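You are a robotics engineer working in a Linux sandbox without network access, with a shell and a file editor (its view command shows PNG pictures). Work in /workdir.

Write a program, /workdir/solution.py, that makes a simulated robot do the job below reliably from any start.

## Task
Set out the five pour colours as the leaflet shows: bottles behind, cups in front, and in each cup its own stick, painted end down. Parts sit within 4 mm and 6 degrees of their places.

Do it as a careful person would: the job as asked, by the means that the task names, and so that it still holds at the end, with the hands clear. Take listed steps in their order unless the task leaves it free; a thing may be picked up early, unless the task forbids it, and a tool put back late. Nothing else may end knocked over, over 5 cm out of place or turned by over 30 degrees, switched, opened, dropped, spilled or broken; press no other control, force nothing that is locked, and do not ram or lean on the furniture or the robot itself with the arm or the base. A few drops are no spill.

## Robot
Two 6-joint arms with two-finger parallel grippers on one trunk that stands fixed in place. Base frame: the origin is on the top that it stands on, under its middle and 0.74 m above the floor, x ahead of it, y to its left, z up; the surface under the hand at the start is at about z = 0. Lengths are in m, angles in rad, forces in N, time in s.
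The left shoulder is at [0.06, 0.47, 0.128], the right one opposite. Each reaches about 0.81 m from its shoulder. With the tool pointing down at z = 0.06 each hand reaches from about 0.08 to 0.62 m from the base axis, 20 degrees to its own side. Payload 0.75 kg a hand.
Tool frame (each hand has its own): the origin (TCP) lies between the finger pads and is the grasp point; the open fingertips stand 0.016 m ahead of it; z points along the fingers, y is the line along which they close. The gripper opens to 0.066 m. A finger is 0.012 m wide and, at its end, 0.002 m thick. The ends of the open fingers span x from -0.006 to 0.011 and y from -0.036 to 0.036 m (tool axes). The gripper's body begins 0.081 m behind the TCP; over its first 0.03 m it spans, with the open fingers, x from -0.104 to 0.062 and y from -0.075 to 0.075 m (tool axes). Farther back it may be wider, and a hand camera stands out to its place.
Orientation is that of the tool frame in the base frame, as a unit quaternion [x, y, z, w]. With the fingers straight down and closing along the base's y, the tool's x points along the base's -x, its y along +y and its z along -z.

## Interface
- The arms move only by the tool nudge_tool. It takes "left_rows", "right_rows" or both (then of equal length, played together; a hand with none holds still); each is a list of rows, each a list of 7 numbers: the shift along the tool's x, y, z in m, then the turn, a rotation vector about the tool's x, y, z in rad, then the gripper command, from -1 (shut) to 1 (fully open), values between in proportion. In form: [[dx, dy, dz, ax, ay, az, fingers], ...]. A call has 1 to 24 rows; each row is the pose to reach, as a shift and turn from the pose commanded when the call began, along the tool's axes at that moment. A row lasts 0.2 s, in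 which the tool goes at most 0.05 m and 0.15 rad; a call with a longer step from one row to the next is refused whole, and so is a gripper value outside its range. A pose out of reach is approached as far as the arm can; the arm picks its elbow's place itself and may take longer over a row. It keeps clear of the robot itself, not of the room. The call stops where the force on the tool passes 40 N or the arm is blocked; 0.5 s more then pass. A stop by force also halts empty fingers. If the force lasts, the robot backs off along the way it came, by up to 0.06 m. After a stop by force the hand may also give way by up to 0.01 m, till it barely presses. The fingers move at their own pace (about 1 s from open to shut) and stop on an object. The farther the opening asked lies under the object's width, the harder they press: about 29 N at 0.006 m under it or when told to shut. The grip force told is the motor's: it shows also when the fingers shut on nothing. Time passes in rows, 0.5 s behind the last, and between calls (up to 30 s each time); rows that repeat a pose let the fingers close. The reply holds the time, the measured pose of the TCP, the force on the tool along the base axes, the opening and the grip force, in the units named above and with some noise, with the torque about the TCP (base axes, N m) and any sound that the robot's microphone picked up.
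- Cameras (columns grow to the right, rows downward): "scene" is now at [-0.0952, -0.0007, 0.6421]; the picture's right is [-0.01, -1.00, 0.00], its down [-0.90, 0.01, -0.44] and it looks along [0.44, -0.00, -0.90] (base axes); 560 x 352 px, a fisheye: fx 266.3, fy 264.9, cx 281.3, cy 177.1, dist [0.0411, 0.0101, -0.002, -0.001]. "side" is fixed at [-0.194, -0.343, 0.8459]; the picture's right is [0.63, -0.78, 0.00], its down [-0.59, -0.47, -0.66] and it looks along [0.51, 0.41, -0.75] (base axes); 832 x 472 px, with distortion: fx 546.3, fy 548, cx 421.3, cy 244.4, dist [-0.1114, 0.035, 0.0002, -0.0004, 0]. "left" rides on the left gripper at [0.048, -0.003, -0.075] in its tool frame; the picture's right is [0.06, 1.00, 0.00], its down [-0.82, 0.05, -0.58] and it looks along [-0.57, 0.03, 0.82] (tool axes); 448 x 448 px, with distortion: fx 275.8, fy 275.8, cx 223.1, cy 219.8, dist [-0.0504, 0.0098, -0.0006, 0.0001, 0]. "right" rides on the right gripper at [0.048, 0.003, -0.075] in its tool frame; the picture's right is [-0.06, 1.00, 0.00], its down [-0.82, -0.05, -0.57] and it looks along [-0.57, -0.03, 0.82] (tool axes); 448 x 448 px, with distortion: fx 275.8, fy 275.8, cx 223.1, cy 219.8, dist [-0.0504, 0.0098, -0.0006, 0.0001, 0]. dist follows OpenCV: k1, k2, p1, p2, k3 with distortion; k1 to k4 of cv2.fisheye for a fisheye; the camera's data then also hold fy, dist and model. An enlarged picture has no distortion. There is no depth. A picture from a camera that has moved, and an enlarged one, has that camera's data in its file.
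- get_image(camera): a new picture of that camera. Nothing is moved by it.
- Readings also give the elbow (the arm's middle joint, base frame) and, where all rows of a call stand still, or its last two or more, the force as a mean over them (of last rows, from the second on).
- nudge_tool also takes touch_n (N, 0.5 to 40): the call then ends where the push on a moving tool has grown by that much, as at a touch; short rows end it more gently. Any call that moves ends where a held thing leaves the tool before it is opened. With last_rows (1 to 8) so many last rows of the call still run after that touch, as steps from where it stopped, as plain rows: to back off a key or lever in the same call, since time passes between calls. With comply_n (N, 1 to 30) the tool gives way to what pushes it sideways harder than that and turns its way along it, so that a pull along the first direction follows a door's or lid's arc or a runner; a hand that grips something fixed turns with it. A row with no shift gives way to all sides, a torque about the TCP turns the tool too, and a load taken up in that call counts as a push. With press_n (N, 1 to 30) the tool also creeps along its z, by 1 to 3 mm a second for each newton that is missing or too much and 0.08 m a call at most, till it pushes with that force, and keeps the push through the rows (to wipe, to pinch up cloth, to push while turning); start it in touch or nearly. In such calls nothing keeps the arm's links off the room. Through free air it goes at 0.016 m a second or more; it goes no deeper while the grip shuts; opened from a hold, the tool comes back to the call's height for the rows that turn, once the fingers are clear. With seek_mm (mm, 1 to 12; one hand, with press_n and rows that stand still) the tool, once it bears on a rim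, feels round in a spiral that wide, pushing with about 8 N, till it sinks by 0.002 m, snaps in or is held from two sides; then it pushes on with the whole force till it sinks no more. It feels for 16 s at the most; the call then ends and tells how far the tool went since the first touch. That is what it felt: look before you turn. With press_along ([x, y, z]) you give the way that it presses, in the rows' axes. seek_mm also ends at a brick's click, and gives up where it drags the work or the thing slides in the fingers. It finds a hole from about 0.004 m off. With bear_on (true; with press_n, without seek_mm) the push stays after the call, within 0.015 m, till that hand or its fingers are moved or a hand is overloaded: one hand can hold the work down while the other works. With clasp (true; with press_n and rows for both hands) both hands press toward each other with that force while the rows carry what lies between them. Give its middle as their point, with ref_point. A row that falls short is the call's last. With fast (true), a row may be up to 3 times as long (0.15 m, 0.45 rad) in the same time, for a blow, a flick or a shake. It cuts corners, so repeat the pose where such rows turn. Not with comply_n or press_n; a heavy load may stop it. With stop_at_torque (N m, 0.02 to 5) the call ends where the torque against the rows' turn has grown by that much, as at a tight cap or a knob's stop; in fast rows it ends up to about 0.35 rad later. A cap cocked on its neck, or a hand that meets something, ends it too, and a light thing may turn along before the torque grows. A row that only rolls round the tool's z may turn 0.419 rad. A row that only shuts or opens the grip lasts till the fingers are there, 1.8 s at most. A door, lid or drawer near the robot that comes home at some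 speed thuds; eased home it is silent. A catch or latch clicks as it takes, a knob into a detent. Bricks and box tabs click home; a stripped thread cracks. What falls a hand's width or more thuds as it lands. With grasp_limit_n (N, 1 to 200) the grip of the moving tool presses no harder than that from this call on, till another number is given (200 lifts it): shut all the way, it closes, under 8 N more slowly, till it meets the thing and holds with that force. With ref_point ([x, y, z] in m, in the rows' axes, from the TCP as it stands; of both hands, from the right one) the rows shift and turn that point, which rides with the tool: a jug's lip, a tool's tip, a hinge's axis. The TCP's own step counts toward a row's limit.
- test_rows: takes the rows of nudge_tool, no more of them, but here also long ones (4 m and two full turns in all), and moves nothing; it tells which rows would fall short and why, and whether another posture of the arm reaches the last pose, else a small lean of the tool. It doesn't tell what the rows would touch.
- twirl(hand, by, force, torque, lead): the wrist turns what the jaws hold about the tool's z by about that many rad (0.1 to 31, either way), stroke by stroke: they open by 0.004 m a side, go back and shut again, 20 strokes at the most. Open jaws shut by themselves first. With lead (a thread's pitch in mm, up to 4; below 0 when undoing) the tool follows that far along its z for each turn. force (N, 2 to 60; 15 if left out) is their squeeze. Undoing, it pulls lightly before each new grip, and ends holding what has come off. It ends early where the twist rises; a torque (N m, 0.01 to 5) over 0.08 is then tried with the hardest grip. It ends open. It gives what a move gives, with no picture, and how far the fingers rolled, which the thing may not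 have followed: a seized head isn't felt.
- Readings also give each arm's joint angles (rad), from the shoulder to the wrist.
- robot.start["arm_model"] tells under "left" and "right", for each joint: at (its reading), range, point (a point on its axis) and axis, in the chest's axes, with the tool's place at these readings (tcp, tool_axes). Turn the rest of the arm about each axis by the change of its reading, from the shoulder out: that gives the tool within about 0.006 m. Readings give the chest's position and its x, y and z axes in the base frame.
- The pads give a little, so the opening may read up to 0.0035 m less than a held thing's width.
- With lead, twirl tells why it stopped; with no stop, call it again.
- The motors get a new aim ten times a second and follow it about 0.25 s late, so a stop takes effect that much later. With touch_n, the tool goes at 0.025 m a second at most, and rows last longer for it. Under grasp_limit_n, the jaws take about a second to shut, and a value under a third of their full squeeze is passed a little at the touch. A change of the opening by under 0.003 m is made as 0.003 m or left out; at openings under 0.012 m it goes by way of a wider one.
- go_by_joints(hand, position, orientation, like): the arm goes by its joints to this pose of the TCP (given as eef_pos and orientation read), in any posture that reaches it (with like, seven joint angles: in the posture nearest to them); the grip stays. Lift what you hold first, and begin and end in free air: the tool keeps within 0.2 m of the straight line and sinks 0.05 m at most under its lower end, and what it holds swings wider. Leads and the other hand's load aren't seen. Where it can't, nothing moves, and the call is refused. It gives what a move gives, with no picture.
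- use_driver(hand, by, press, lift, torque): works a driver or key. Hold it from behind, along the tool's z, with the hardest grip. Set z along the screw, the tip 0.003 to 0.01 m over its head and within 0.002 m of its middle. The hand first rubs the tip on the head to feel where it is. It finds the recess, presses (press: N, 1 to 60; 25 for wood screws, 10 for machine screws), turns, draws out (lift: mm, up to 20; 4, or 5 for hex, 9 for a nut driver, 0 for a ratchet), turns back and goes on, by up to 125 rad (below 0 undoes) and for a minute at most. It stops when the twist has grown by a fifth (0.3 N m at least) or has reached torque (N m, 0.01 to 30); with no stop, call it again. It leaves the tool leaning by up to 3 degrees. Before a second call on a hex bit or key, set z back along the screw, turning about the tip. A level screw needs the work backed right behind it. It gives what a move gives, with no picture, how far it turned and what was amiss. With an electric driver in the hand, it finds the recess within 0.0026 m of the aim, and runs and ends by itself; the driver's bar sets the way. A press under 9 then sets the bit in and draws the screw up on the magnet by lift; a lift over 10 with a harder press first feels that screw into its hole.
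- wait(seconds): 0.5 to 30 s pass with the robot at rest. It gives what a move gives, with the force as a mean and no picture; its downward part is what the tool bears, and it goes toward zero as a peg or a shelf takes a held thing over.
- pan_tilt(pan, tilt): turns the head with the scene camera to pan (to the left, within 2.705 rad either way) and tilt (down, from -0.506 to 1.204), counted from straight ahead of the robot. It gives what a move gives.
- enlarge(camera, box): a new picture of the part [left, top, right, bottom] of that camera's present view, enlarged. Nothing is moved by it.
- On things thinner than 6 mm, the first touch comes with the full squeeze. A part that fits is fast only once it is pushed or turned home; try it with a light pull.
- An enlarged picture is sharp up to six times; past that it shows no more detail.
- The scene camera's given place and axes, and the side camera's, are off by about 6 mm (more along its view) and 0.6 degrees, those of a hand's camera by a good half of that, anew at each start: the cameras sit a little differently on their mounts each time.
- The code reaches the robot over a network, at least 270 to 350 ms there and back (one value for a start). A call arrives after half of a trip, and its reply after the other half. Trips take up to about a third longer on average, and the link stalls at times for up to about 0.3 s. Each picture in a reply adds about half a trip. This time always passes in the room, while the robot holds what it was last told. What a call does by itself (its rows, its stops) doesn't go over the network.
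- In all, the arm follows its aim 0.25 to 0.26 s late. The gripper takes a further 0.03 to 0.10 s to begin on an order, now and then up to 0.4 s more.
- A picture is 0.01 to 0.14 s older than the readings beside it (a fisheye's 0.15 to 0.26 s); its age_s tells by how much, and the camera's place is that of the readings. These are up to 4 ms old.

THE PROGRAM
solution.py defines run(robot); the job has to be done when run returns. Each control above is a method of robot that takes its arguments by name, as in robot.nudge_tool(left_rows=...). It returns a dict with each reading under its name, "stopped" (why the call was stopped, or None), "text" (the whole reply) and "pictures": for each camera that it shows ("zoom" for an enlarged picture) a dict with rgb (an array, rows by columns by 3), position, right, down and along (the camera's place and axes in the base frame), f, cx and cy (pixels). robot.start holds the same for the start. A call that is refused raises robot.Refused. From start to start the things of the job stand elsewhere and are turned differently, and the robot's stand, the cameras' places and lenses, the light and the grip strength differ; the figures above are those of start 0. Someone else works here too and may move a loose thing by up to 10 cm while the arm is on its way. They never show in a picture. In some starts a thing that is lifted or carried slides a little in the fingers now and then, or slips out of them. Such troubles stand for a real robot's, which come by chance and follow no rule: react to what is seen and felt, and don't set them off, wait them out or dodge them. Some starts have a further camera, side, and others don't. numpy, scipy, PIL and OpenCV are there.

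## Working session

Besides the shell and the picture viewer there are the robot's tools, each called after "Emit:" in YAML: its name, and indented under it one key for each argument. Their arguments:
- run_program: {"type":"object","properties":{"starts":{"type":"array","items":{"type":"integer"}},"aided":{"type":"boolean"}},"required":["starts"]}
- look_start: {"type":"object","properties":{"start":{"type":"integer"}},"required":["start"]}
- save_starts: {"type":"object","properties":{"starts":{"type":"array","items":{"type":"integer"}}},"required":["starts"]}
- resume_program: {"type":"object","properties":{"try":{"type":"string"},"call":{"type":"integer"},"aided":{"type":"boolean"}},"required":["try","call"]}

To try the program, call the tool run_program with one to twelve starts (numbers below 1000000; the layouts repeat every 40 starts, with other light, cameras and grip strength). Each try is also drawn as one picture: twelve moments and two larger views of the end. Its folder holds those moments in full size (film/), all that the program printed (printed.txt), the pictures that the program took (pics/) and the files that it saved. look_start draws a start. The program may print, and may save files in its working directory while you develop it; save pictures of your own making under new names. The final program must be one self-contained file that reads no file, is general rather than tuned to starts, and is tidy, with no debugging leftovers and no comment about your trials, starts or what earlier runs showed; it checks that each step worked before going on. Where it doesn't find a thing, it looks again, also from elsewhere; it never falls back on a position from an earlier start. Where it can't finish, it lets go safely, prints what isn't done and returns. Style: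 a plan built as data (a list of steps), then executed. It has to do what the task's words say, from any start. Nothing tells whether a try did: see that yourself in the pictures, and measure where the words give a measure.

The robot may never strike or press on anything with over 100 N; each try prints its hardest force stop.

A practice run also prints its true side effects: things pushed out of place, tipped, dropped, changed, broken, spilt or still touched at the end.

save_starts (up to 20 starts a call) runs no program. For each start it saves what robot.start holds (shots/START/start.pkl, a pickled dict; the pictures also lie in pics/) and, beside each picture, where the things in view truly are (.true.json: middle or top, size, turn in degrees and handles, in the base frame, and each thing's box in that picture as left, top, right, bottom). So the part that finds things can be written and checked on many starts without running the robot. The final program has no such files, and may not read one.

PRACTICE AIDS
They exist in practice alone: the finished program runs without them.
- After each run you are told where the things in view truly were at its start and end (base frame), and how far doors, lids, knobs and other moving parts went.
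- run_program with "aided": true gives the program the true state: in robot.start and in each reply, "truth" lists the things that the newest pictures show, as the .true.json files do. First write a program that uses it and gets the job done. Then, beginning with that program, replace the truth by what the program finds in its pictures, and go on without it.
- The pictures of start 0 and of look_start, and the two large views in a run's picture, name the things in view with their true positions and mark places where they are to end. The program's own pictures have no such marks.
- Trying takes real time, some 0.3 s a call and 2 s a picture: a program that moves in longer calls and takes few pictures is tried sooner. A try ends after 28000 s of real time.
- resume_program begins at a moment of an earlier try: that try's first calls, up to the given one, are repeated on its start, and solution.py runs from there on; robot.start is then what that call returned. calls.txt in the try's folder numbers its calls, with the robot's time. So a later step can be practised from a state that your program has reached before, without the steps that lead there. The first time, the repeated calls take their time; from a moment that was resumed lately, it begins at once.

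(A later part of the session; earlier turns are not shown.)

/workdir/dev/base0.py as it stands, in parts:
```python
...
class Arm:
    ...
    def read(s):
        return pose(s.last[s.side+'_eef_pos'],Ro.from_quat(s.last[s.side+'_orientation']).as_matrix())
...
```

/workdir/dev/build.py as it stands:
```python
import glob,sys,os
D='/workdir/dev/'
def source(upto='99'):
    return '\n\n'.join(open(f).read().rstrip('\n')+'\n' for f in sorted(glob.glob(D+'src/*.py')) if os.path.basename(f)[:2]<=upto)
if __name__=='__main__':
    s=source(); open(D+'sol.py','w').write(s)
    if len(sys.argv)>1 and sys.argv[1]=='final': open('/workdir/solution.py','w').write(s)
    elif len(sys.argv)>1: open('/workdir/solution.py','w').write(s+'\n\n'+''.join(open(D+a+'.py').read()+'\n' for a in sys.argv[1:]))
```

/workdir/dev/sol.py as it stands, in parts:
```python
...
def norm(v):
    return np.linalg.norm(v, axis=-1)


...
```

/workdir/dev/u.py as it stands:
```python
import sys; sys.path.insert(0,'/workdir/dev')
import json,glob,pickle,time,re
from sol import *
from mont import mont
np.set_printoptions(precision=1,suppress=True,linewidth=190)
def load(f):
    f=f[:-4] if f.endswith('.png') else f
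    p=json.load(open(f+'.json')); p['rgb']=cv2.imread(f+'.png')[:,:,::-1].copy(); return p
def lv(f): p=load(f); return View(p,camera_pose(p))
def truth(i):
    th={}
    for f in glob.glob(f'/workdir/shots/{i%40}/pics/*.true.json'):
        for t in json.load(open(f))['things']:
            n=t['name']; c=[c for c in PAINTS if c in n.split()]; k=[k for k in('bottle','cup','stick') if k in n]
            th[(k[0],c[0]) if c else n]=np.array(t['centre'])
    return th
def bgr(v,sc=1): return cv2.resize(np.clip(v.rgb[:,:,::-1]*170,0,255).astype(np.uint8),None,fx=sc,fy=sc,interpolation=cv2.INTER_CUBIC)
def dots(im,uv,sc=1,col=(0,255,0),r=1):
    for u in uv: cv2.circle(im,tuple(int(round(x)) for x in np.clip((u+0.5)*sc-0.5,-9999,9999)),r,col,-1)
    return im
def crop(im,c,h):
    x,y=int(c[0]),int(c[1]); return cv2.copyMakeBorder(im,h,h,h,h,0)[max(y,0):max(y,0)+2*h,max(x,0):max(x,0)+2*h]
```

Emit:
run_program:
  starts: [124,125,126,127,128,129,130,131,132,133,134,135]
  aided: false

```text
start 124: the program ran to its end; ended at 1152 s after 517 calls; force stops 0; side effects: none; picture: runs/035_start124/film.png
truly, at the start (base frame, m): sealed copper bottle middle [0.196, -0.141, 0.052], turned -99.0 degrees; copper class cup middle [0.393, 0.428, 0.035], turned -120.0 degrees; copper tipped stick middle [0.455, -0.083, 0.063], turned -90.0 degrees; sealed teal bottle middle [0.538, -0.159, 0.052], turned -119.0 degrees; teal class cup middle [0.413, 0.572, 0.035], turned -19.0 degrees; teal tipped stick middle [0.455, 0.037, 0.063], turned -90.0 degrees; sealed violet bottle middle [0.267, -0.206, 0.052], turned 139.0 degrees; violet class cup middle [0.495, 0.318, 0.035], turned -79.0 degrees; violet tipped stick middle [0.455, -0.123, 0.063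], turned -90.0 degrees; sealed berry bottle middle [0.151, -0.047, 0.052], turned -71.0 degrees; berry class cup middle [0.255, 0.452, 0.035], turned 157.0 degrees; berry tipped stick middle [0.455, 0.002, 0.063], turned -90.0 degrees; sealed gold bottle middle [0.332, -0.272, 0.052], turned -67.0 degrees; gold class cup middle [0.276, 0.567, 0.035], turned -166.0 degrees; gold tipped stick middle [0.455, -0.043, 0.063], turned -90.0 degrees; kitchen roll middle [0.72, 0.7, 0.115], turned -70.0 degrees
truly, at the end (base frame, m): sealed copper bottle middle [0.331, 0.31, 0.064], turned -45.0 degrees; copper class cup middle [0.26, 0.309, 0.047], turned -160.0 degrees; copper tipped stick middle [0.261, 0.325, 0.068], turned 179.0 degrees; sealed teal bottle middle [0.332, 0.23, 0.064], turned -20.0 degrees; teal class cup middle [0.261, 0.23, 0.047], turned -89.0 degrees; teal tipped stick middle [0.26, 0.245, 0.068], turned 2.0 degrees; sealed violet bottle middle [0.332, 0.149, 0.064], turned 128.0 degrees; violet class cup middle [0.261, 0.149, 0.047], turned -108.0 degrees; violet tipped stick middle [0.261, 0.164, 0.068], turned 2.0 degrees; sealed berry bottle middle [0.333, 0.07, 0.064], turned -41.0 degrees; berry class cup middle [0.261, 0.069, 0.047], turned 107.0 degrees; berry tipped stick middle [0.26, 0.085, 0.068], turned 2.0 degrees; sealed gold bottle middle [0.332, -0.009, 0.064], turned -47.0 degrees; gold class cup middle [0.261, -0.01, 0.047], turned 125.0 degrees; gold tipped stick middle [0.26, 0.006, 0.068], turned 2.0 degrees

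start 125: the program ran to its end; ended at 1036 s after 475 calls; force stops 0; side effects: none; picture: runs/035_start125/film.png
truly, at the start (base frame, m): sealed copper bottle middle [0.186, -0.197, 0.052], turned -33.0 degrees; copper class cup middle [0.422, 0.435, 0.035], turned -92.0 degrees; copper tipped stick middle [0.455, -0.083, 0.063], turned -90.0 degrees; sealed teal bottle middle [0.446, -0.244, 0.052], turned -36.0 degrees; teal class cup middle [0.399, 0.53, 0.035], turned -40.0 degrees; teal tipped stick middle [0.455, 0.037, 0.063], turned -90.0 degrees; sealed violet bottle middle [0.342, -0.101, 0.052], turned -47.0 degrees; violet class cup middle [0.442, 0.34, 0.035], turned 57.0 degrees; violet tipped stick middle [0.455, -0.123, 0.063], turned -90.0 degrees; sealed berry bottle middle [0.188, -0.135, 0.052], turned -64.0 degrees; berry class cup middle [0.255, 0.447, 0.035], turned 143.0 degrees; berry tipped stick middle [0.455, 0.002, 0.063], turned -90.0 degrees; sealed gold bottle middle [0.26, -0.198, 0.052], turned -45.0 degrees; gold class cup middle [0.307, 0.556, 0.035], turned -171.0 degrees; gold tipped stick middle [0.455, -0.043, 0.063], turned -90.0 degrees; kitchen roll middle [0.72, 0.7, 0.115], turned -70.0 degrees
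truly, at the end (base frame, m): sealed copper bottle middle [0.333, 0.31, 0.064], turned -23.0 degrees; copper class cup middle [0.261, 0.31, 0.047], turned -131.0 degrees; copper tipped stick middle [0.261, 0.326, 0.068], turned -179.0 degrees; sealed teal bottle middle [0.333, 0.23, 0.064], turned -26.0 degrees; teal class cup middle [0.26, 0.228, 0.047], turned -69.0 degrees; teal tipped stick middle [0.26, 0.244, 0.068], turned 1.0 degrees; sealed violet bottle middle [0.333, 0.149, 0.064], turned -28.0 degrees; violet class cup middle [0.261, 0.149, 0.047], turned 47.0 degrees; violet tipped stick middle [0.261, 0.165, 0.068], turned 0.0 degrees; sealed berry bottle middle [0.333, 0.07, 0.064], turned -44.0 degrees; berry class cup middle [0.26, 0.069, 0.047], turned 102.0 degrees; berry tipped stick middle [0.26, 0.085, 0.068], turned -177.0 degrees; sealed gold bottle middle [0.331, -0.01, 0.064], turned -16.0 degrees; gold class cup middle [0.259, -0.009, 0.047], turned 129.0 degrees; gold tipped stick middle [0.259, 0.007, 0.068], turned 0.0 degrees

start 126: the program ran to its end; ended at 1259 s after 555 calls; force stops 0; side effects: none; picture: runs/035_start126/film.png
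truly, at the start (base frame, m): sealed copper bottle middle [0.18, -0.276, 0.052], turned -157.0 degrees; copper class cup middle [0.395, 0.396, 0.035], turned -85.0 degrees; copper tipped stick middle [0.455, -0.133, 0.063], turned -90.0 degrees; sealed teal bottle middle [0.556, -0.226, 0.052], turned 9.0 degrees; teal class cup middle [0.403, 0.538, 0.035], turned -4.0 degrees; teal tipped stick middle [0.455, -0.013, 0.063], turned -90.0 degrees; sealed violet bottle middle [0.339, -0.181, 0.052], turned -58.0 degrees; violet class cup middle [0.431, 0.198, 0.035], turned 48.0 degrees; violet tipped stick middle [0.455, -0.173, 0.063], turned -90.0 degrees; sealed berry bottle middle [0.211, -0.15, 0.052], turned -43.0 degrees; berry class cup middle [0.255, 0.404, 0.035], turned -171.0 degrees; berry tipped stick middle [0.455, -0.048, 0.063], turned -90.0 degrees; sealed gold bottle middle [0.343, -0.29, 0.052], turned -69.0 degrees; gold class cup middle [0.242, 0.492, 0.035], turned 168.0 degrees; gold tipped stick middle [0.455, -0.093, 0.063], turned -90.0 degrees; kitchen roll middle [0.72, 0.65, 0.115], turned -70.0 degrees
truly, at the end (base frame, m): sealed copper bottle middle [0.332, 0.26, 0.064], turned -167.0 degrees; copper class cup middle [0.261, 0.259, 0.047], turned -126.0 degrees; copper tipped stick middle [0.261, 0.276, 0.069], turned 3.0 degrees; sealed teal bottle middle [0.332, 0.179, 0.064], turned 88.0 degrees; teal class cup middle [0.262, 0.18, 0.047], turned -63.0 degrees; teal tipped stick middle [0.262, 0.196, 0.068], turned 1.0 degrees; sealed violet bottle middle [0.333, 0.101, 0.064], turned -38.0 degrees; violet class cup middle [0.26, 0.099, 0.047], turned 29.0 degrees; violet tipped stick middle [0.261, 0.114, 0.068],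 turned 1.0 degrees; sealed berry bottle middle [0.332, 0.021, 0.064], turned -42.0 degrees; berry class cup middle [0.261, 0.019, 0.047], turned 149.0 degrees; berry tipped stick middle [0.26, 0.035, 0.068], turned 4.0 degrees; sealed gold bottle middle [0.331, -0.061, 0.064], turned -49.0 degrees; gold class cup middle [0.26, -0.062, 0.047], turned 158.0 degrees; gold tipped stick middle [0.259, -0.046, 0.068], turned 1.0 degrees
gold stick: the gold stick has shifted in the hand

start 127: the program ran to its end; ended at 1157 s after 504 calls; force stops 0; side effects: none; picture: runs/035_start127/film.png
truly, at the start (base frame, m): sealed copper bottle middle [0.189, -0.217, 0.052], turned -92.0 degrees; copper class cup middle [0.501, 0.317, 0.035], turned -85.0 degrees; copper tipped stick middle [0.455, -0.183, 0.063], turned -90.0 degrees; sealed teal bottle middle [0.472, -0.308, 0.052], turned -96.0 degrees; teal class cup middle [0.508, 0.439, 0.035], turned 75.0 degrees; teal tipped stick middle [0.455, -0.063, 0.063], turned -90.0 degrees; sealed violet bottle middle [0.365, -0.216, 0.052], turned -57.0 degrees; violet class cup middle [0.454, 0.188, 0.035], turned 25.0 degrees; violet tipped stick middle [0.455, -0.223, 0.063], turned -90.0 degrees; sealed berry bottle middle [0.256, -0.255, 0.052], turned -80.0 degrees; berry class cup middle [0.192, 0.336, 0.035], turned 86.0 degrees; berry tipped stick middle [0.455, -0.098, 0.063], turned -90.0 degrees; sealed gold bottle middle [0.281, -0.359, 0.052], turned -53.0 degrees; gold class cup middle [0.397, 0.386, 0.035], turned 165.0 degrees; gold tipped stick middle [0.455, -0.143, 0.063], turned -90.0 degrees; kitchen roll middle [0.72, 0.6, 0.115], turned -70.0 degrees
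truly, at the end (base frame, m): sealed copper bottle middle [0.333, 0.21, 0.064], turned -111.0 degrees; copper class cup middle [0.26, 0.21, 0.047], turned -115.0 degrees; copper tipped stick middle [0.261, 0.225, 0.068], turned -2.0 degrees; sealed teal bottle middle [0.332, 0.13, 0.064], turned -116.0 degrees; teal class cup middle [0.261, 0.13, 0.047], turned 25.0 degrees; teal tipped stick middle [0.26, 0.146, 0.068], turned 2.0 degrees; sealed violet bottle middle [0.332, 0.049, 0.064], turned -39.0 degrees; violet class cup middle [0.26, 0.05, 0.047], turned 15.0 degrees; violet tipped stick middle [0.261, 0.066, 0.068], turned -2.0 degrees; sealed berry bottle middle [0.332, -0.03, 0.064], turned -20.0 degrees; berry class cup middle [0.26, -0.03, 0.047], turned 76.0 degrees; berry tipped stick middle [0.259, -0.014, 0.068], turned 3.0 degrees; sealed gold bottle middle [0.332, -0.11, 0.064], turned -33.0 degrees; gold class cup middle [0.26, -0.11, 0.047], turned 125.0 degrees; gold tipped stick middle [0.259, -0.093, 0.068], turned 3.0 degrees

start 128: the program ran to its end; ended at 1196 s after 529 calls; force stops 0; side effects: none; picture: runs/035_start128/film.png
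truly, at the start (base frame, m): sealed copper bottle middle [0.253, -0.334, 0.052], turned -139.0 degrees; copper class cup middle [0.425, 0.339, 0.035], turned 146.0 degrees; copper tipped stick middle [0.455, -0.183, 0.063], turned -90.0 degrees; sealed teal bottle middle [0.448, -0.335, 0.052], turned -145.0 degrees; teal class cup middle [0.38, 0.459, 0.035], turned -106.0 degrees; teal tipped stick middle [0.455, -0.063, 0.063], turned -90.0 degrees; sealed violet bottle middle [0.398, -0.148, 0.052], turned -81.0 degrees; violet class cup middle [0.445, 0.157, 0.035], turned 77.0 degrees; violet tipped stick middle [0.455, -0.223, 0.063], turned -90.0 degrees; sealed berry bottle middle [0.28, -0.201, 0.052], turned -68.0 degrees; berry class cup middle [0.167, 0.321, 0.035], turned 148.0 degrees; berry tipped stick middle [0.455, -0.098, 0.063], turned -90.0 degrees; sealed gold bottle middle [0.363, -0.249, 0.052], turned -146.0 degrees; gold class cup middle [0.322, 0.327, 0.035], turned -175.0 degrees; gold tipped stick middle [0.455, -0.143, 0.063], turned -90.0 degrees; kitchen roll middle [0.72, 0.6, 0.115], turned -70.0 degrees
truly, at the end (base frame, m): sealed copper bottle middle [0.333, 0.209, 0.064], turned -139.0 degrees; copper class cup middle [0.261, 0.209, 0.047], turned 119.0 degrees; copper tipped stick middle [0.262, 0.225, 0.068], turned 0.0 degrees; sealed teal bottle middle [0.333, 0.13, 0.064], turned -135.0 degrees; teal class cup middle [0.261, 0.13, 0.047], turned -156.0 degrees; teal tipped stick middle [0.26, 0.145, 0.068], turned 0.0 degrees; sealed violet bottle middle [0.333, 0.05, 0.064], turned -34.0 degrees; violet class cup middle [0.26, 0.048, 0.047], turned 67.0 degrees; violet tipped stick middle [0.26, 0.064, 0.068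], turned 2.0 degrees; sealed berry bottle middle [0.332, -0.03, 0.064], turned -58.0 degrees; berry class cup middle [0.261, -0.031, 0.047], turned 180.0 degrees; berry tipped stick middle [0.261, -0.014, 0.069], turned 180.0 degrees; sealed gold bottle middle [0.333, -0.109, 0.064], turned -126.0 degrees; gold class cup middle [0.26, -0.111, 0.047], turned 164.0 degrees; gold tipped stick middle [0.259, -0.095, 0.068], turned 3.0 degrees
berry cup: the berry cup is not where it was

start 129: the program ran to its end; ended at 1303 s after 573 calls; force stops 0; side effects: none; picture: runs/035_start129/film.png
truly, at the start (base frame, m): sealed copper bottle middle [0.237, -0.332, 0.052], turned 143.0 degrees; copper class cup middle [0.436, 0.351, 0.035], turned -89.0 degrees; copper tipped stick middle [0.455, -0.183, 0.063], turned -90.0 degrees; sealed teal bottle middle [0.527, -0.285, 0.052], turned 113.0 degrees; teal class cup middle [0.485, 0.44, 0.035], turned -53.0 degrees; teal tipped stick middle [0.455, -0.063, 0.063], turned -90.0 degrees; sealed violet bottle middle [0.397, -0.216, 0.052], turned -88.0 degrees; violet class cup middle [0.501, 0.214, 0.035], turned 86.0 degrees; violet tipped stick middle [0.455, -0.223, 0.063], turned -90.0 degrees; sealed berry bottle middle [0.282, -0.203, 0.052], turned -56.0 degrees; berry class cup middle [0.358, 0.326, 0.035], turned 104.0 degrees; berry tipped stick middle [0.455, -0.098, 0.063], turned -90.0 degrees; sealed gold bottle middle [0.336, -0.358, 0.052], turned -43.0 degrees; gold class cup middle [0.193, 0.343, 0.035], turned -160.0 degrees; gold tipped stick middle [0.455, -0.143, 0.063], turned -90.0 degrees; kitchen roll middle [0.72, 0.6, 0.115], turned -70.0 degrees
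truly, at the end (base frame, m): sealed copper bottle middle [0.332, 0.209, 0.064], turned -112.0 degrees; copper class cup middle [0.261, 0.21, 0.047], turned -119.0 degrees; copper tipped stick middle [0.261, 0.225, 0.068], turned 180.0 degrees; sealed teal bottle middle [0.332, 0.13, 0.064], turned 93.0 degrees; teal class cup middle [0.259, 0.13, 0.047], turned -111.0 degrees; teal tipped stick middle [0.259, 0.145, 0.068], turned 1.0 degrees; sealed violet bottle middle [0.332, 0.05, 0.064], turned -38.0 degrees; violet class cup middle [0.26, 0.051, 0.047], turned 69.0 degrees; violet tipped stick middle [0.261, 0.066, 0.068], turned 0.0 degrees; sealed berry bottle middle [0.333, -0.03, 0.064], turned -45.0 degrees; berry class cup middle [0.259, -0.03, 0.047], turned 64.0 degrees; berry tipped stick middle [0.259, -0.014, 0.068], turned 179.0 degrees; sealed gold bottle middle [0.333, -0.11, 0.064], turned -53.0 degrees; gold class cup middle [0.26, -0.11, 0.047], turned 58.0 degrees; gold tipped stick middle [0.261, -0.095, 0.068], turned 177.0 degrees
gold bottle: the gold bottle has shifted in the hand
copper bottle: the copper bottle does not go down
gold cup: the gold cup is not where it was

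start 130: the program ran to its end; ended at 1185 s after 535 calls; force stops 0; side effects: none; picture: runs/035_start130/film.png
truly, at the start (base frame, m): sealed copper bottle middle [0.289, -0.258, 0.052], turned -71.0 degrees; copper class cup middle [0.439, 0.45, 0.035], turned -82.0 degrees; copper tipped stick middle [0.455, -0.083, 0.063], turned -90.0 degrees; sealed teal bottle middle [0.448, -0.185, 0.052], turned -112.0 degrees; teal class cup middle [0.369, 0.543, 0.035], turned -134.0 degrees; teal tipped stick middle [0.455, 0.037, 0.063], turned -90.0 degrees; sealed violet bottle middle [0.368, -0.145, 0.052], turned -43.0 degrees; violet class cup middle [0.47, 0.297, 0.035], turned 160.0 degrees; violet tipped stick middle [0.455, -0.123, 0.063], turned -90.0 degrees; sealed berry bottle middle [0.181, -0.116, 0.052], turned -49.0 degrees; berry class cup middle [0.356, 0.444, 0.035], turned -175.0 degrees; berry tipped stick middle [0.455, 0.002, 0.063], turned -90.0 degrees; sealed gold bottle middle [0.27, -0.131, 0.052], turned -68.0 degrees; gold class cup middle [0.216, 0.538, 0.035], turned -144.0 degrees; gold tipped stick middle [0.455, -0.043, 0.063], turned -90.0 degrees; kitchen roll middle [0.72, 0.7, 0.115], turned -70.0 degrees
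truly, at the end (base frame, m): sealed copper bottle middle [0.332, 0.31, 0.064], turned -61.0 degrees; copper class cup middle [0.259, 0.31, 0.047], turned -132.0 degrees; copper tipped stick middle [0.26, 0.326, 0.068], turned 1.0 degrees; sealed teal bottle middle [0.333, 0.231, 0.064], turned -141.0 degrees; teal class cup middle [0.26, 0.229, 0.047], turned 166.0 degrees; teal tipped stick middle [0.261, 0.245, 0.068], turned 0.0 degrees; sealed violet bottle middle [0.332, 0.151, 0.064], turned -33.0 degrees; violet class cup middle [0.26, 0.149, 0.047], turned 130.0 degrees; violet tipped stick middle [0.26, 0.165, 0.068], turned -1.0 degrees; sealed berry bottle middle [0.333, 0.07, 0.064], turned -29.0 degrees; berry class cup middle [0.261, 0.07, 0.047], turned 125.0 degrees; berry tipped stick middle [0.261, 0.086, 0.068], turned -1.0 degrees; sealed gold bottle middle [0.332, -0.01, 0.064], turned -68.0 degrees; gold class cup middle [0.26, -0.01, 0.047], turned 167.0 degrees; gold tipped stick middle [0.261, 0.006, 0.068], turned 0.0 degrees

start 131: the program ran to its end; ended at 1195 s after 542 calls; force stops 0; side effects: none; picture: runs/035_start131/film.png
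truly, at the start (base frame, m): sealed copper bottle middle [0.265, -0.318, 0.052], turned -131.0 degrees; copper class cup middle [0.469, 0.346, 0.035], turned 11.0 degrees; copper tipped stick middle [0.455, -0.182, 0.063], turned -90.0 degrees; sealed teal bottle middle [0.443, -0.306, 0.052], turned -121.0 degrees; teal class cup middle [0.499, 0.445, 0.035], turned 57.0 degrees; teal tipped stick middle [0.455, -0.062, 0.063], turned -90.0 degrees; sealed violet bottle middle [0.396, -0.128, 0.052], turned -89.0 degrees; violet class cup middle [0.46, 0.114, 0.035], turned 80.0 degrees; violet tipped stick middle [0.455, -0.222, 0.063], turned -90.0 degrees; sealed berry bottle middle [0.174, -0.194, 0.052], turned -88.0 degrees; berry class cup middle [0.17, 0.346, 0.035], turned 103.0 degrees; berry tipped stick middle [0.455, -0.098, 0.063], turned -90.0 degrees; sealed gold bottle middle [0.345, -0.348, 0.052], turned -153.0 degrees; gold class cup middle [0.268, 0.425, 0.035], turned -135.0 degrees; gold tipped stick middle [0.455, -0.142, 0.063], turned -90.0 degrees; kitchen roll middle [0.72, 0.6, 0.115], turned -70.0 degrees
truly, at the end (base frame, m): sealed copper bottle middle [0.333, 0.209, 0.064], turned -131.0 degrees; copper class cup middle [0.26, 0.209, 0.047], turned -18.0 degrees; copper tipped stick middle [0.261, 0.225, 0.068], turned 1.0 degrees; sealed teal bottle middle [0.332, 0.13, 0.064], turned -121.0 degrees; teal class cup middle [0.26, 0.129, 0.047], turned 17.0 degrees; teal tipped stick middle [0.261, 0.145, 0.068], turned -2.0 degrees; sealed violet bottle middle [0.332, 0.049, 0.064], turned -52.0 degrees; violet class cup middle [0.261, 0.049, 0.047], turned 70.0 degrees; violet tipped stick middle [0.26, 0.065, 0.068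], turned 3.0 degrees; sealed berry bottle middle [0.332, -0.03, 0.064], turned -88.0 degrees; berry class cup middle [0.261, -0.03, 0.047], turned 102.0 degrees; berry tipped stick middle [0.261, -0.014, 0.068], turned -1.0 degrees; sealed gold bottle middle [0.332, -0.111, 0.064], turned -123.0 degrees; gold class cup middle [0.262, -0.111, 0.047], turned -174.0 degrees; gold tipped stick middle [0.261, -0.095, 0.068], turned -177.0 degrees

start 132: the program ran to its end; ended at 1184 s after 532 calls; force stops 0; side effects: none; picture: runs/035_start132/film.png
truly, at the start (base frame, m): sealed copper bottle middle [0.259, -0.286, 0.052], turned -95.0 degrees; copper class cup middle [0.453, 0.332, 0.035], turned -99.0 degrees; copper tipped stick middle [0.455, -0.183, 0.063], turned -90.0 degrees; sealed teal bottle middle [0.457, -0.324, 0.052], turned -81.0 degrees; teal class cup middle [0.361, 0.44, 0.035], turned 9.0 degrees; teal tipped stick middle [0.455, -0.063, 0.063], turned -90.0 degrees; sealed violet bottle middle [0.348, -0.228, 0.052], turned -131.0 degrees; violet class cup middle [0.445, 0.168, 0.035], turned 21.0 degrees; violet tipped stick middle [0.455, -0.223, 0.063], turned -90.0 degrees; sealed berry bottle middle [0.249, -0.227, 0.052], turned -63.0 degrees; berry class cup middle [0.209, 0.355, 0.035], turned 97.0 degrees; berry tipped stick middle [0.455, -0.098, 0.063], turned -90.0 degrees; sealed gold bottle middle [0.28, -0.35, 0.052], turned -82.0 degrees; gold class cup middle [0.216, 0.447, 0.035], turned -176.0 degrees; gold tipped stick middle [0.455, -0.143, 0.063], turned -90.0 degrees; kitchen roll middle [0.72, 0.6, 0.115], turned -70.0 degrees
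truly, at the end (base frame, m): sealed copper bottle middle [0.332, 0.21, 0.064], turned -105.0 degrees; copper class cup middle [0.261, 0.211, 0.047], turned -128.0 degrees; copper tipped stick middle [0.261, 0.226, 0.068], turned -180.0 degrees; sealed teal bottle middle [0.333, 0.13, 0.064], turned -71.0 degrees; teal class cup middle [0.26, 0.129, 0.047], turned -31.0 degrees; teal tipped stick middle [0.26, 0.146, 0.068], turned -2.0 degrees; sealed violet bottle middle [0.332, 0.049, 0.064], turned -110.0 degrees; violet class cup middle [0.261, 0.05, 0.047], turned 10.0 degrees; violet tipped stick middle [0.262, 0.066, 0.068], turned 0.0 degrees; sealed berry bottle middle [0.333, -0.03, 0.064], turned -93.0 degrees; berry class cup middle [0.261, -0.03, 0.047], turned 87.0 degrees; berry tipped stick middle [0.259, -0.014, 0.068], turned 1.0 degrees; sealed gold bottle middle [0.333, -0.109, 0.064], turned -121.0 degrees; gold class cup middle [0.259, -0.112, 0.047], turned -76.0 degrees; gold tipped stick middle [0.261, -0.096, 0.068], turned 177.0 degrees

start 133: the program ran to its end; ended at 1232 s after 557 calls; force stops 0; side effects: none; picture: runs/035_start133/film.png
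truly, at the start (base frame, m): sealed copper bottle middle [0.164, -0.301, 0.052], turned 107.0 degrees; copper class cup middle [0.405, 0.379, 0.035], turned -103.0 degrees; copper tipped stick middle [0.455, -0.133, 0.063], turned -90.0 degrees; sealed teal bottle middle [0.574, -0.178, 0.052], turned 33.0 degrees; teal class cup middle [0.45, 0.48, 0.035], turned -174.0 degrees; teal tipped stick middle [0.455, -0.013, 0.063], turned -90.0 degrees; sealed violet bottle middle [0.397, -0.182, 0.052], turned -104.0 degrees; violet class cup middle [0.446, 0.215, 0.035], turned 45.0 degrees; violet tipped stick middle [0.455, -0.173, 0.063], turned -90.0 degrees; sealed berry bottle middle [0.213, -0.135, 0.052], turned -107.0 degrees; berry class cup middle [0.236, 0.388, 0.035], turned 132.0 degrees; berry tipped stick middle [0.455, -0.048, 0.063], turned -90.0 degrees; sealed gold bottle middle [0.419, -0.281, 0.052], turned -85.0 degrees; gold class cup middle [0.252, 0.537, 0.035], turned 173.0 degrees; gold tipped stick middle [0.455, -0.093, 0.063], turned -90.0 degrees; kitchen roll middle [0.72, 0.65, 0.115], turned -70.0 degrees
truly, at the end (base frame, m): sealed copper bottle middle [0.333, 0.259, 0.064], turned 86.0 degrees; copper class cup middle [0.259, 0.259, 0.047], turned -143.0 degrees; copper tipped stick middle [0.26, 0.275, 0.068], turned -3.0 degrees; sealed teal bottle middle [0.332, 0.18, 0.064], turned 113.0 degrees; teal class cup middle [0.261, 0.179, 0.047], turned 136.0 degrees; teal tipped stick middle [0.26, 0.195, 0.068], turned 2.0 degrees; sealed violet bottle middle [0.332, 0.1, 0.064], turned -14.0 degrees; violet class cup middle [0.26, 0.099, 0.047], turned 25.0 degrees; violet tipped stick middle [0.261, 0.115, 0.068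], turned 0.0 degrees; sealed berry bottle middle [0.332, 0.019, 0.064], turned -107.0 degrees; berry class cup middle [0.26, 0.02, 0.047], turned 101.0 degrees; berry tipped stick middle [0.261, 0.036, 0.068], turned -2.0 degrees; sealed gold bottle middle [0.332, -0.06, 0.064], turned -55.0 degrees; gold class cup middle [0.259, -0.06, 0.047], turned 112.0 degrees; gold tipped stick middle [0.259, -0.045, 0.067], turned 179.0 degrees

start 134: the program ran to its end; ended at 1137 s after 509 calls; force stops 0; side effects: none; picture: runs/035_start134/film.png
truly, at the start (base frame, m): sealed copper bottle middle [0.286, -0.328, 0.052], turned -149.0 degrees; copper class cup middle [0.401, 0.321, 0.035], turned 21.0 degrees; copper tipped stick middle [0.455, -0.182, 0.063], turned -90.0 degrees; sealed teal bottle middle [0.486, -0.316, 0.052], turned -129.0 degrees; teal class cup middle [0.383, 0.46, 0.035], turned -113.0 degrees; teal tipped stick middle [0.455, -0.062, 0.063], turned -90.0 degrees; sealed violet bottle middle [0.386, -0.185, 0.052], turned -108.0 degrees; violet class cup middle [0.434, 0.191, 0.035], turned 39.0 degrees; violet tipped stick middle [0.455, -0.222, 0.063], turned -90.0 degrees; sealed berry bottle middle [0.398, -0.105, 0.052], turned -71.0 degrees; berry class cup middle [0.275, 0.312, 0.035], turned -13.0 degrees; berry tipped stick middle [0.455, -0.098, 0.063], turned -90.0 degrees; sealed gold bottle middle [0.421, -0.33, 0.052], turned 104.0 degrees; gold class cup middle [0.263, 0.425, 0.035], turned -101.0 degrees; gold tipped stick middle [0.455, -0.142, 0.063], turned -90.0 degrees; kitchen roll middle [0.72, 0.6, 0.115], turned -70.0 degrees
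truly, at the end (base frame, m): sealed copper bottle middle [0.333, 0.209, 0.064], turned -149.0 degrees; copper class cup middle [0.261, 0.21, 0.047], turned 1.0 degrees; copper tipped stick middle [0.261, 0.226, 0.068], turned -179.0 degrees; sealed teal bottle middle [0.332, 0.13, 0.064], turned -119.0 degrees; teal class cup middle [0.259, 0.13, 0.047], turned -163.0 degrees; teal tipped stick middle [0.259, 0.145, 0.068], turned -2.0 degrees; sealed violet bottle middle [0.332, 0.05, 0.064], turned -78.0 degrees; violet class cup middle [0.261, 0.05, 0.047], turned 29.0 degrees; violet tipped stick middle [0.261, 0.065, 0.068], turned 2.0 degrees; sealed berry bottle middle [0.332, -0.03, 0.064], turned -10.0 degrees; berry class cup middle [0.26, -0.03, 0.047], turned -23.0 degrees; berry tipped stick middle [0.26, -0.013, 0.069], turned -179.0 degrees; sealed gold bottle middle [0.333, -0.11, 0.064], turned 133.0 degrees; gold class cup middle [0.261, -0.109, 0.047], turned -141.0 degrees; gold tipped stick middle [0.26, -0.094, 0.068], turned 2.0 degrees

start 135: the program ran to its end; ended at 1092 s after 493 calls; force stops 0; side effects: none; picture: runs/035_start135/film.png
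truly, at the start (base frame, m): sealed copper bottle middle [0.185, -0.16, 0.052], turned -122.0 degrees; copper class cup middle [0.391, 0.43, 0.035], turned -86.0 degrees; copper tipped stick middle [0.455, -0.083, 0.063], turned -90.0 degrees; sealed teal bottle middle [0.551, -0.18, 0.052], turned -43.0 degrees; teal class cup middle [0.482, 0.449, 0.035], turned -21.0 degrees; teal tipped stick middle [0.455, 0.037, 0.063], turned -90.0 degrees; sealed violet bottle middle [0.374, -0.112, 0.052], turned -164.0 degrees; violet class cup middle [0.477, 0.265, 0.035], turned -86.0 degrees; violet tipped stick middle [0.455, -0.123, 0.063], turned -90.0 degrees; sealed berry bottle middle [0.261, -0.173, 0.052], turned -92.0 degrees; berry class cup middle [0.304, 0.448, 0.035], turned 153.0 degrees; berry tipped stick middle [0.455, 0.002, 0.063], turned -90.0 degrees; sealed gold bottle middle [0.481, -0.205, 0.052], turned -67.0 degrees; gold class cup middle [0.31, 0.585, 0.035], turned -136.0 degrees; gold tipped stick middle [0.455, -0.043, 0.063], turned -90.0 degrees; kitchen roll middle [0.72, 0.7, 0.115], turned -70.0 degrees
truly, at the end (base frame, m): sealed copper bottle middle [0.333, 0.309, 0.064], turned -73.0 degrees; copper class cup middle [0.26, 0.31, 0.047], turned -126.0 degrees; copper tipped stick middle [0.26, 0.326, 0.068], turned 2.0 degrees; sealed teal bottle middle [0.332, 0.231, 0.064], turned -62.0 degrees; teal class cup middle [0.26, 0.229, 0.047], turned -60.0 degrees; teal tipped stick middle [0.26, 0.245, 0.069], turned -178.0 degrees; sealed violet bottle middle [0.332, 0.149, 0.064], turned -154.0 degrees; violet class cup middle [0.261, 0.15, 0.047], turned -106.0 degrees; violet tipped stick middle [0.262, 0.167, 0.069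], turned 1.0 degrees; sealed berry bottle middle [0.332, 0.071, 0.064], turned -152.0 degrees; berry class cup middle [0.261, 0.069, 0.047], turned 103.0 degrees; berry tipped stick middle [0.262, 0.085, 0.068], turned 1.0 degrees; sealed gold bottle middle [0.332, -0.01, 0.064], turned -67.0 degrees; gold class cup middle [0.259, -0.01, 0.047], turned 174.0 degrees; gold tipped stick middle [0.26, 0.006, 0.068], turned -2.0 degrees
```

```bash
cd /workdir; ls runs/035_start129 runs/035_start129/film; for r in runs/035_*; do echo "== $r"; cat $r/printed.txt; done; cd dev; python3 -c "
import build
print('solution is the final build:', open('/workdir/solution.py').read()==build.source())"; cat fin2.py | head -40
```

```text
runs/035_start129:
calls.txt
film
film.png
pics
printed.txt
solution.py

runs/035_start129/film:
00_0s.png
01_76s.png
02_170s.png
03_344s.png
04_503s.png
05_574s.png
06_667s.png
07_811s.png
08_933s.png
09_1088s.png
10_1211s.png
11_1303s.png
== runs/035_start124
== runs/035_start125
== runs/035_start126
gold stick: the gold stick has shifted in the hand
== runs/035_start127
== runs/035_start128
berry cup: the berry cup is not where it was
== runs/035_start129
gold bottle: the gold bottle has shifted in the hand
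copper bottle: the copper bottle does not go down
gold cup: the gold cup is not where it was
== runs/035_start130
== runs/035_start131
== runs/035_start132
== runs/035_start133
== runs/035_start134
== runs/035_start135
solution is the final build: True
from u import *
from collections import Counter
D=pickle.load(open('fin.pkl','rb'))
for kind,x0,z0 in (('bottle',.332,.064),('cup',.26,.047)):
    P=[];E=[]
    for r in D:
        W=inv(r['tray'])@r['C']; shift=-W[1,3]-0.15
        for i,c in enumerate(PAINTS):
            t=r['truth'].get((kind,c))
            if t is None: continue
            p=np.array(t['centre'])-[x0,0.31+shift-0.08*i,z0]
            if norm(p)<0.006:
                P.append(np.r_[i,np.round(p*1e3)])
                T=r['things'][kind,c]
                if T is not None: E.append(np.r_[i,(apply(inv(r['C']),T[:3,3])-t['centre'])[:2]*1e3])
    P=np.array(P);E=np.array(E); print(kind,len(P))
    for x in range(4,-5,-1): print(x,[int(((P[:,1]==x)&(P[:,2]==y)).sum()) for y in range(4,-5,-1)])
    np.set_printoptions(precision=2)
    for i in range(5): print(i,P[P[:,0]==i,1:3].mean(0),P[P[:,0]==i,1:3].std(0),'est-true',E[E[:,0]==i,1:].mean(0),E[E[:,0]==i,1:].std(0))
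```

View /workdir/runs/035_start129/film.png

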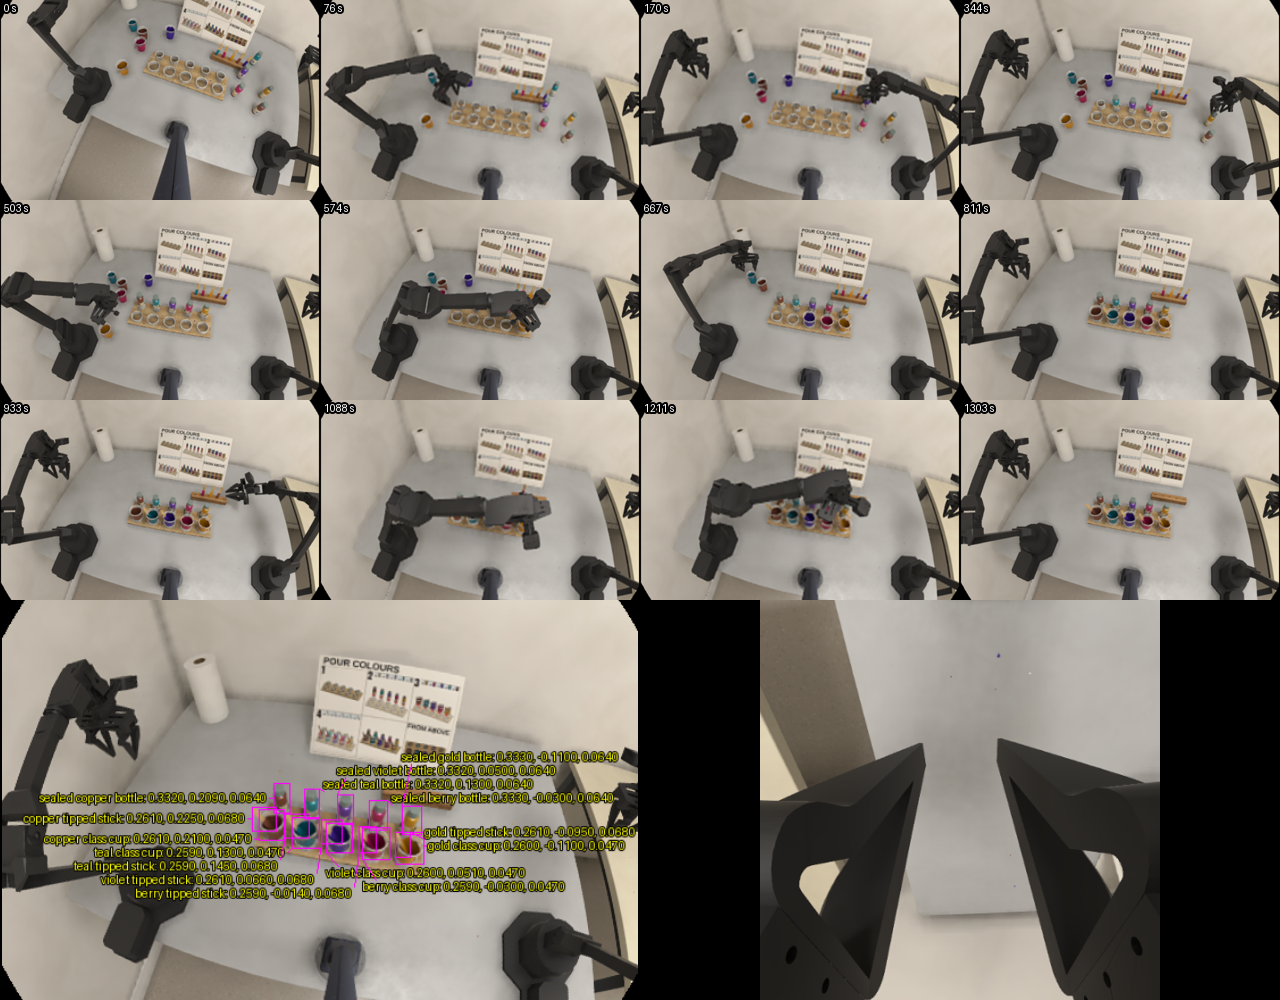

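```bash
cd /workdir/dev; cat > m035.py <<'E'
import numpy as np
# per colour: bottle x y z | cup x y z | stick x y z turn   (mm, degrees), as reported at the end of run 035
D={
124:(0,"331 310 64 260 309 47 261 325 68 179;332 230 64 261 230 47 260 245 68 2;332 149 64 261 149 47 261 164 68 2;333 70 64 261 69 47 260 85 68 2;332 -9 64 261 -10 47 260 6 68 2"),
125:(0,"333 310 64 261 310 47 261 326 68 -179;333 230 64 260 228 47 260 244 68 1;333 149 64 261 149 47 261 165 68 0;333 70 64 260 69 47 260 85 68 -177;331 -10 64 259 -9 47 259 7 68 0"),
126:(-50,"332 260 64 261 259 47 261 276 69 3;332 179 64 262 180 47 262 196 68 1;333 101 64 260 99 47 261 114 68 1;332 21 64 261 19 47 260 35 68 4;331 -61 64 260 -62 47 259 -46 68 1"),
127:(-100,"333 210 64 260 210 47 261 225 68 -2;332 130 64 261 130 47 260 146 68 2;332 49 64 260 50 47 261 66 68 -2;332 -30 64 260 -30 47 259 -14 68 3;332 -110 64 260 -110 47 259 -93 68 3"),
128:(-100,"333 209 64 261 209 47 262 225 68 0;333 130 64 261 130 47 260 145 68 0;333 50 64 260 48 47 260 64 68 2;332 -30 64 261 -31 47 261 -14 69 180;333 -109 64 260 -111 47 259 -95 68 3"),
129:(-100,"332 209 64 261 210 47 261 225 68 180;332 130 64 259 130 47 259 145 68 1;332 50 64 260 51 47 261 66 68 0;333 -30 64 259 -30 47 259 -14 68 179;333 -110 64 260 -110 47 261 -95 68 177"),
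130:(0,"332 310 64 259 310 47 260 326 68 1;333 231 64 260 229 47 261 245 68 0;332 151 64 260 149 47 260 165 68 -1;333 70 64 261 70 47 261 86 68 -1;332 -10 64 260 -10 47 261 6 68 0"),
131:(-100,"333 209 64 260 209 47 261 225 68 1;332 130 64 260 129 47 261 145 68 -2;332 49 64 261 49 47 260 65 68 3;332 -30 64 261 -30 47 261 -14 68 -1;332 -111 64 262 -111 47 261 -95 68 -177"),
132:(-100,"332 210 64 261 211 47 261 226 68 -180;333 130 64 260 129 47 260 146 68 -2;332 49 64 261 50 47 262 66 68 0;333 -30 64 261 -30 47 259 -14 68 1;333 -109 64 259 -112 47 261 -96 68 177"),
133:(-50,"333 259 64 259 259 47 260 275 68 -3;332 180 64 261 179 47 260 195 68 2;332 100 64 260 99 47 261 115 68 0;332 19 64 260 20 47 261 36 68 -2;332 -60 64 259 -60 47 259 -45 67 179"),
134:(-100,"333 209 64 261 210 47 261 226 68 -179;332 130 64 259 130 47 259 145 68 -2;332 50 64 261 50 47 261 65 68 2;332 -30 64 260 -30 47 260 -13 69 -179;333 -110 64 261 -109 47 260 -94 68 2"),
135:(0,"333 309 64 260 310 47 260 326 68 2;332 231 64 260 229 47 260 245 69 -178;332 149 64 261 150 47 262 167 69 1;332 71 64 261 69 47 262 85 68 1;332 -10 64 259 -10 47 260 6 68 -2")}
for k,(s,t) in D.items():
    a=np.array([r.split() for r in t.split(';')],float); y=310+s-80*np.arange(5); o=np.ones(5)
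    e=[np.linalg.norm(a[:,i:i+3]-np.c_[x*o,y+d,z*o],axis=1).max() for i,x,d,z in((0,332,0,64),(3,260,0,47),(6,260,15,68))]
    turn=abs((a[:,9]+90)%180-90).max()
    print(k,'bottle %.1f cup %.1f stick %.1f mm, turn %d deg'%(*e,turn),'OK' if max(e)<=4 and turn<=6 else 'OUT')
E
python3 m035.py
python3 - <<'E'
from PIL import Image
import glob
ims=[Image.open(sorted(glob.glob(r+'/film/*.png'))[-1]).convert('RGB') for r in sorted(glob.glob('/workdir/runs/035_*'))]
print([i.size for i in ims])
W,H=ims[0].size
M=Image.new('RGB',(3*520,4*300))
for n,i in enumerate(ims):
    W,H=i.size
    M.paste(i.crop((int(.33*W),int(.36*H),int(.77*W),int(.76*H))).resize((520,300),Image.LANCZOS),(n%3*520,n//3*300))
M.save('/workdir/dev/ends_035.png')
E
ls /workdir/runs/035_start129/pics | tail -12; cat /workdir/runs/035_start129/calls.txt | grep -niE "stop|slip|thud|left the" | head -20; head -5 /workdir/runs/035_start129/calls.txt
```

```text
124 bottle 1.0 cup 1.4 stick 1.4 mm, turn 2 deg OK
125 bottle 1.4 cup 2.0 stick 2.2 mm, turn 3 deg OK
126 bottle 1.4 cup 2.0 stick 2.2 mm, turn 4 deg OK
127 bottle 1.0 cup 1.0 stick 2.2 mm, turn 3 deg OK
128 bottle 1.4 cup 2.0 stick 2.0 mm, turn 3 deg OK
129 bottle 1.0 cup 1.0 stick 1.4 mm, turn 3 deg OK
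130 bottle 1.4 cup 1.0 stick 1.4 mm, turn 1 deg OK
131 bottle 1.4 cup 2.2 stick 1.4 mm, turn 3 deg OK
132 bottle 1.4 cup 2.2 stick 2.2 mm, turn 3 deg OK
133 bottle 1.4 cup 1.4 stick 1.4 mm, turn 3 deg OK
134 bottle 1.4 cup 1.4 stick 2.2 mm, turn 2 deg OK
135 bottle 1.4 cup 1.4 stick 3.0 mm, turn 2 deg OK
[(640, 400), (640, 400), (640, 400), (640, 400), (640, 400), (640, 400), (640, 400), (640, 400), (640, 400), (640, 400), (640, 400), (640, 400)]
600_left.json
600_left.png
603_left.json
603_left.png
605_left.json
605_left.png
607_left.json
607_left.png
610_left.json
610_left.png
614_scene.json
614_scene.png
1 1.0 s go_by_joints
2 5.0 s nudge_tool
3 6.1 s go_by_joints
4 10.2 s nudge_tool
5 11.7 s pan_tilt
```

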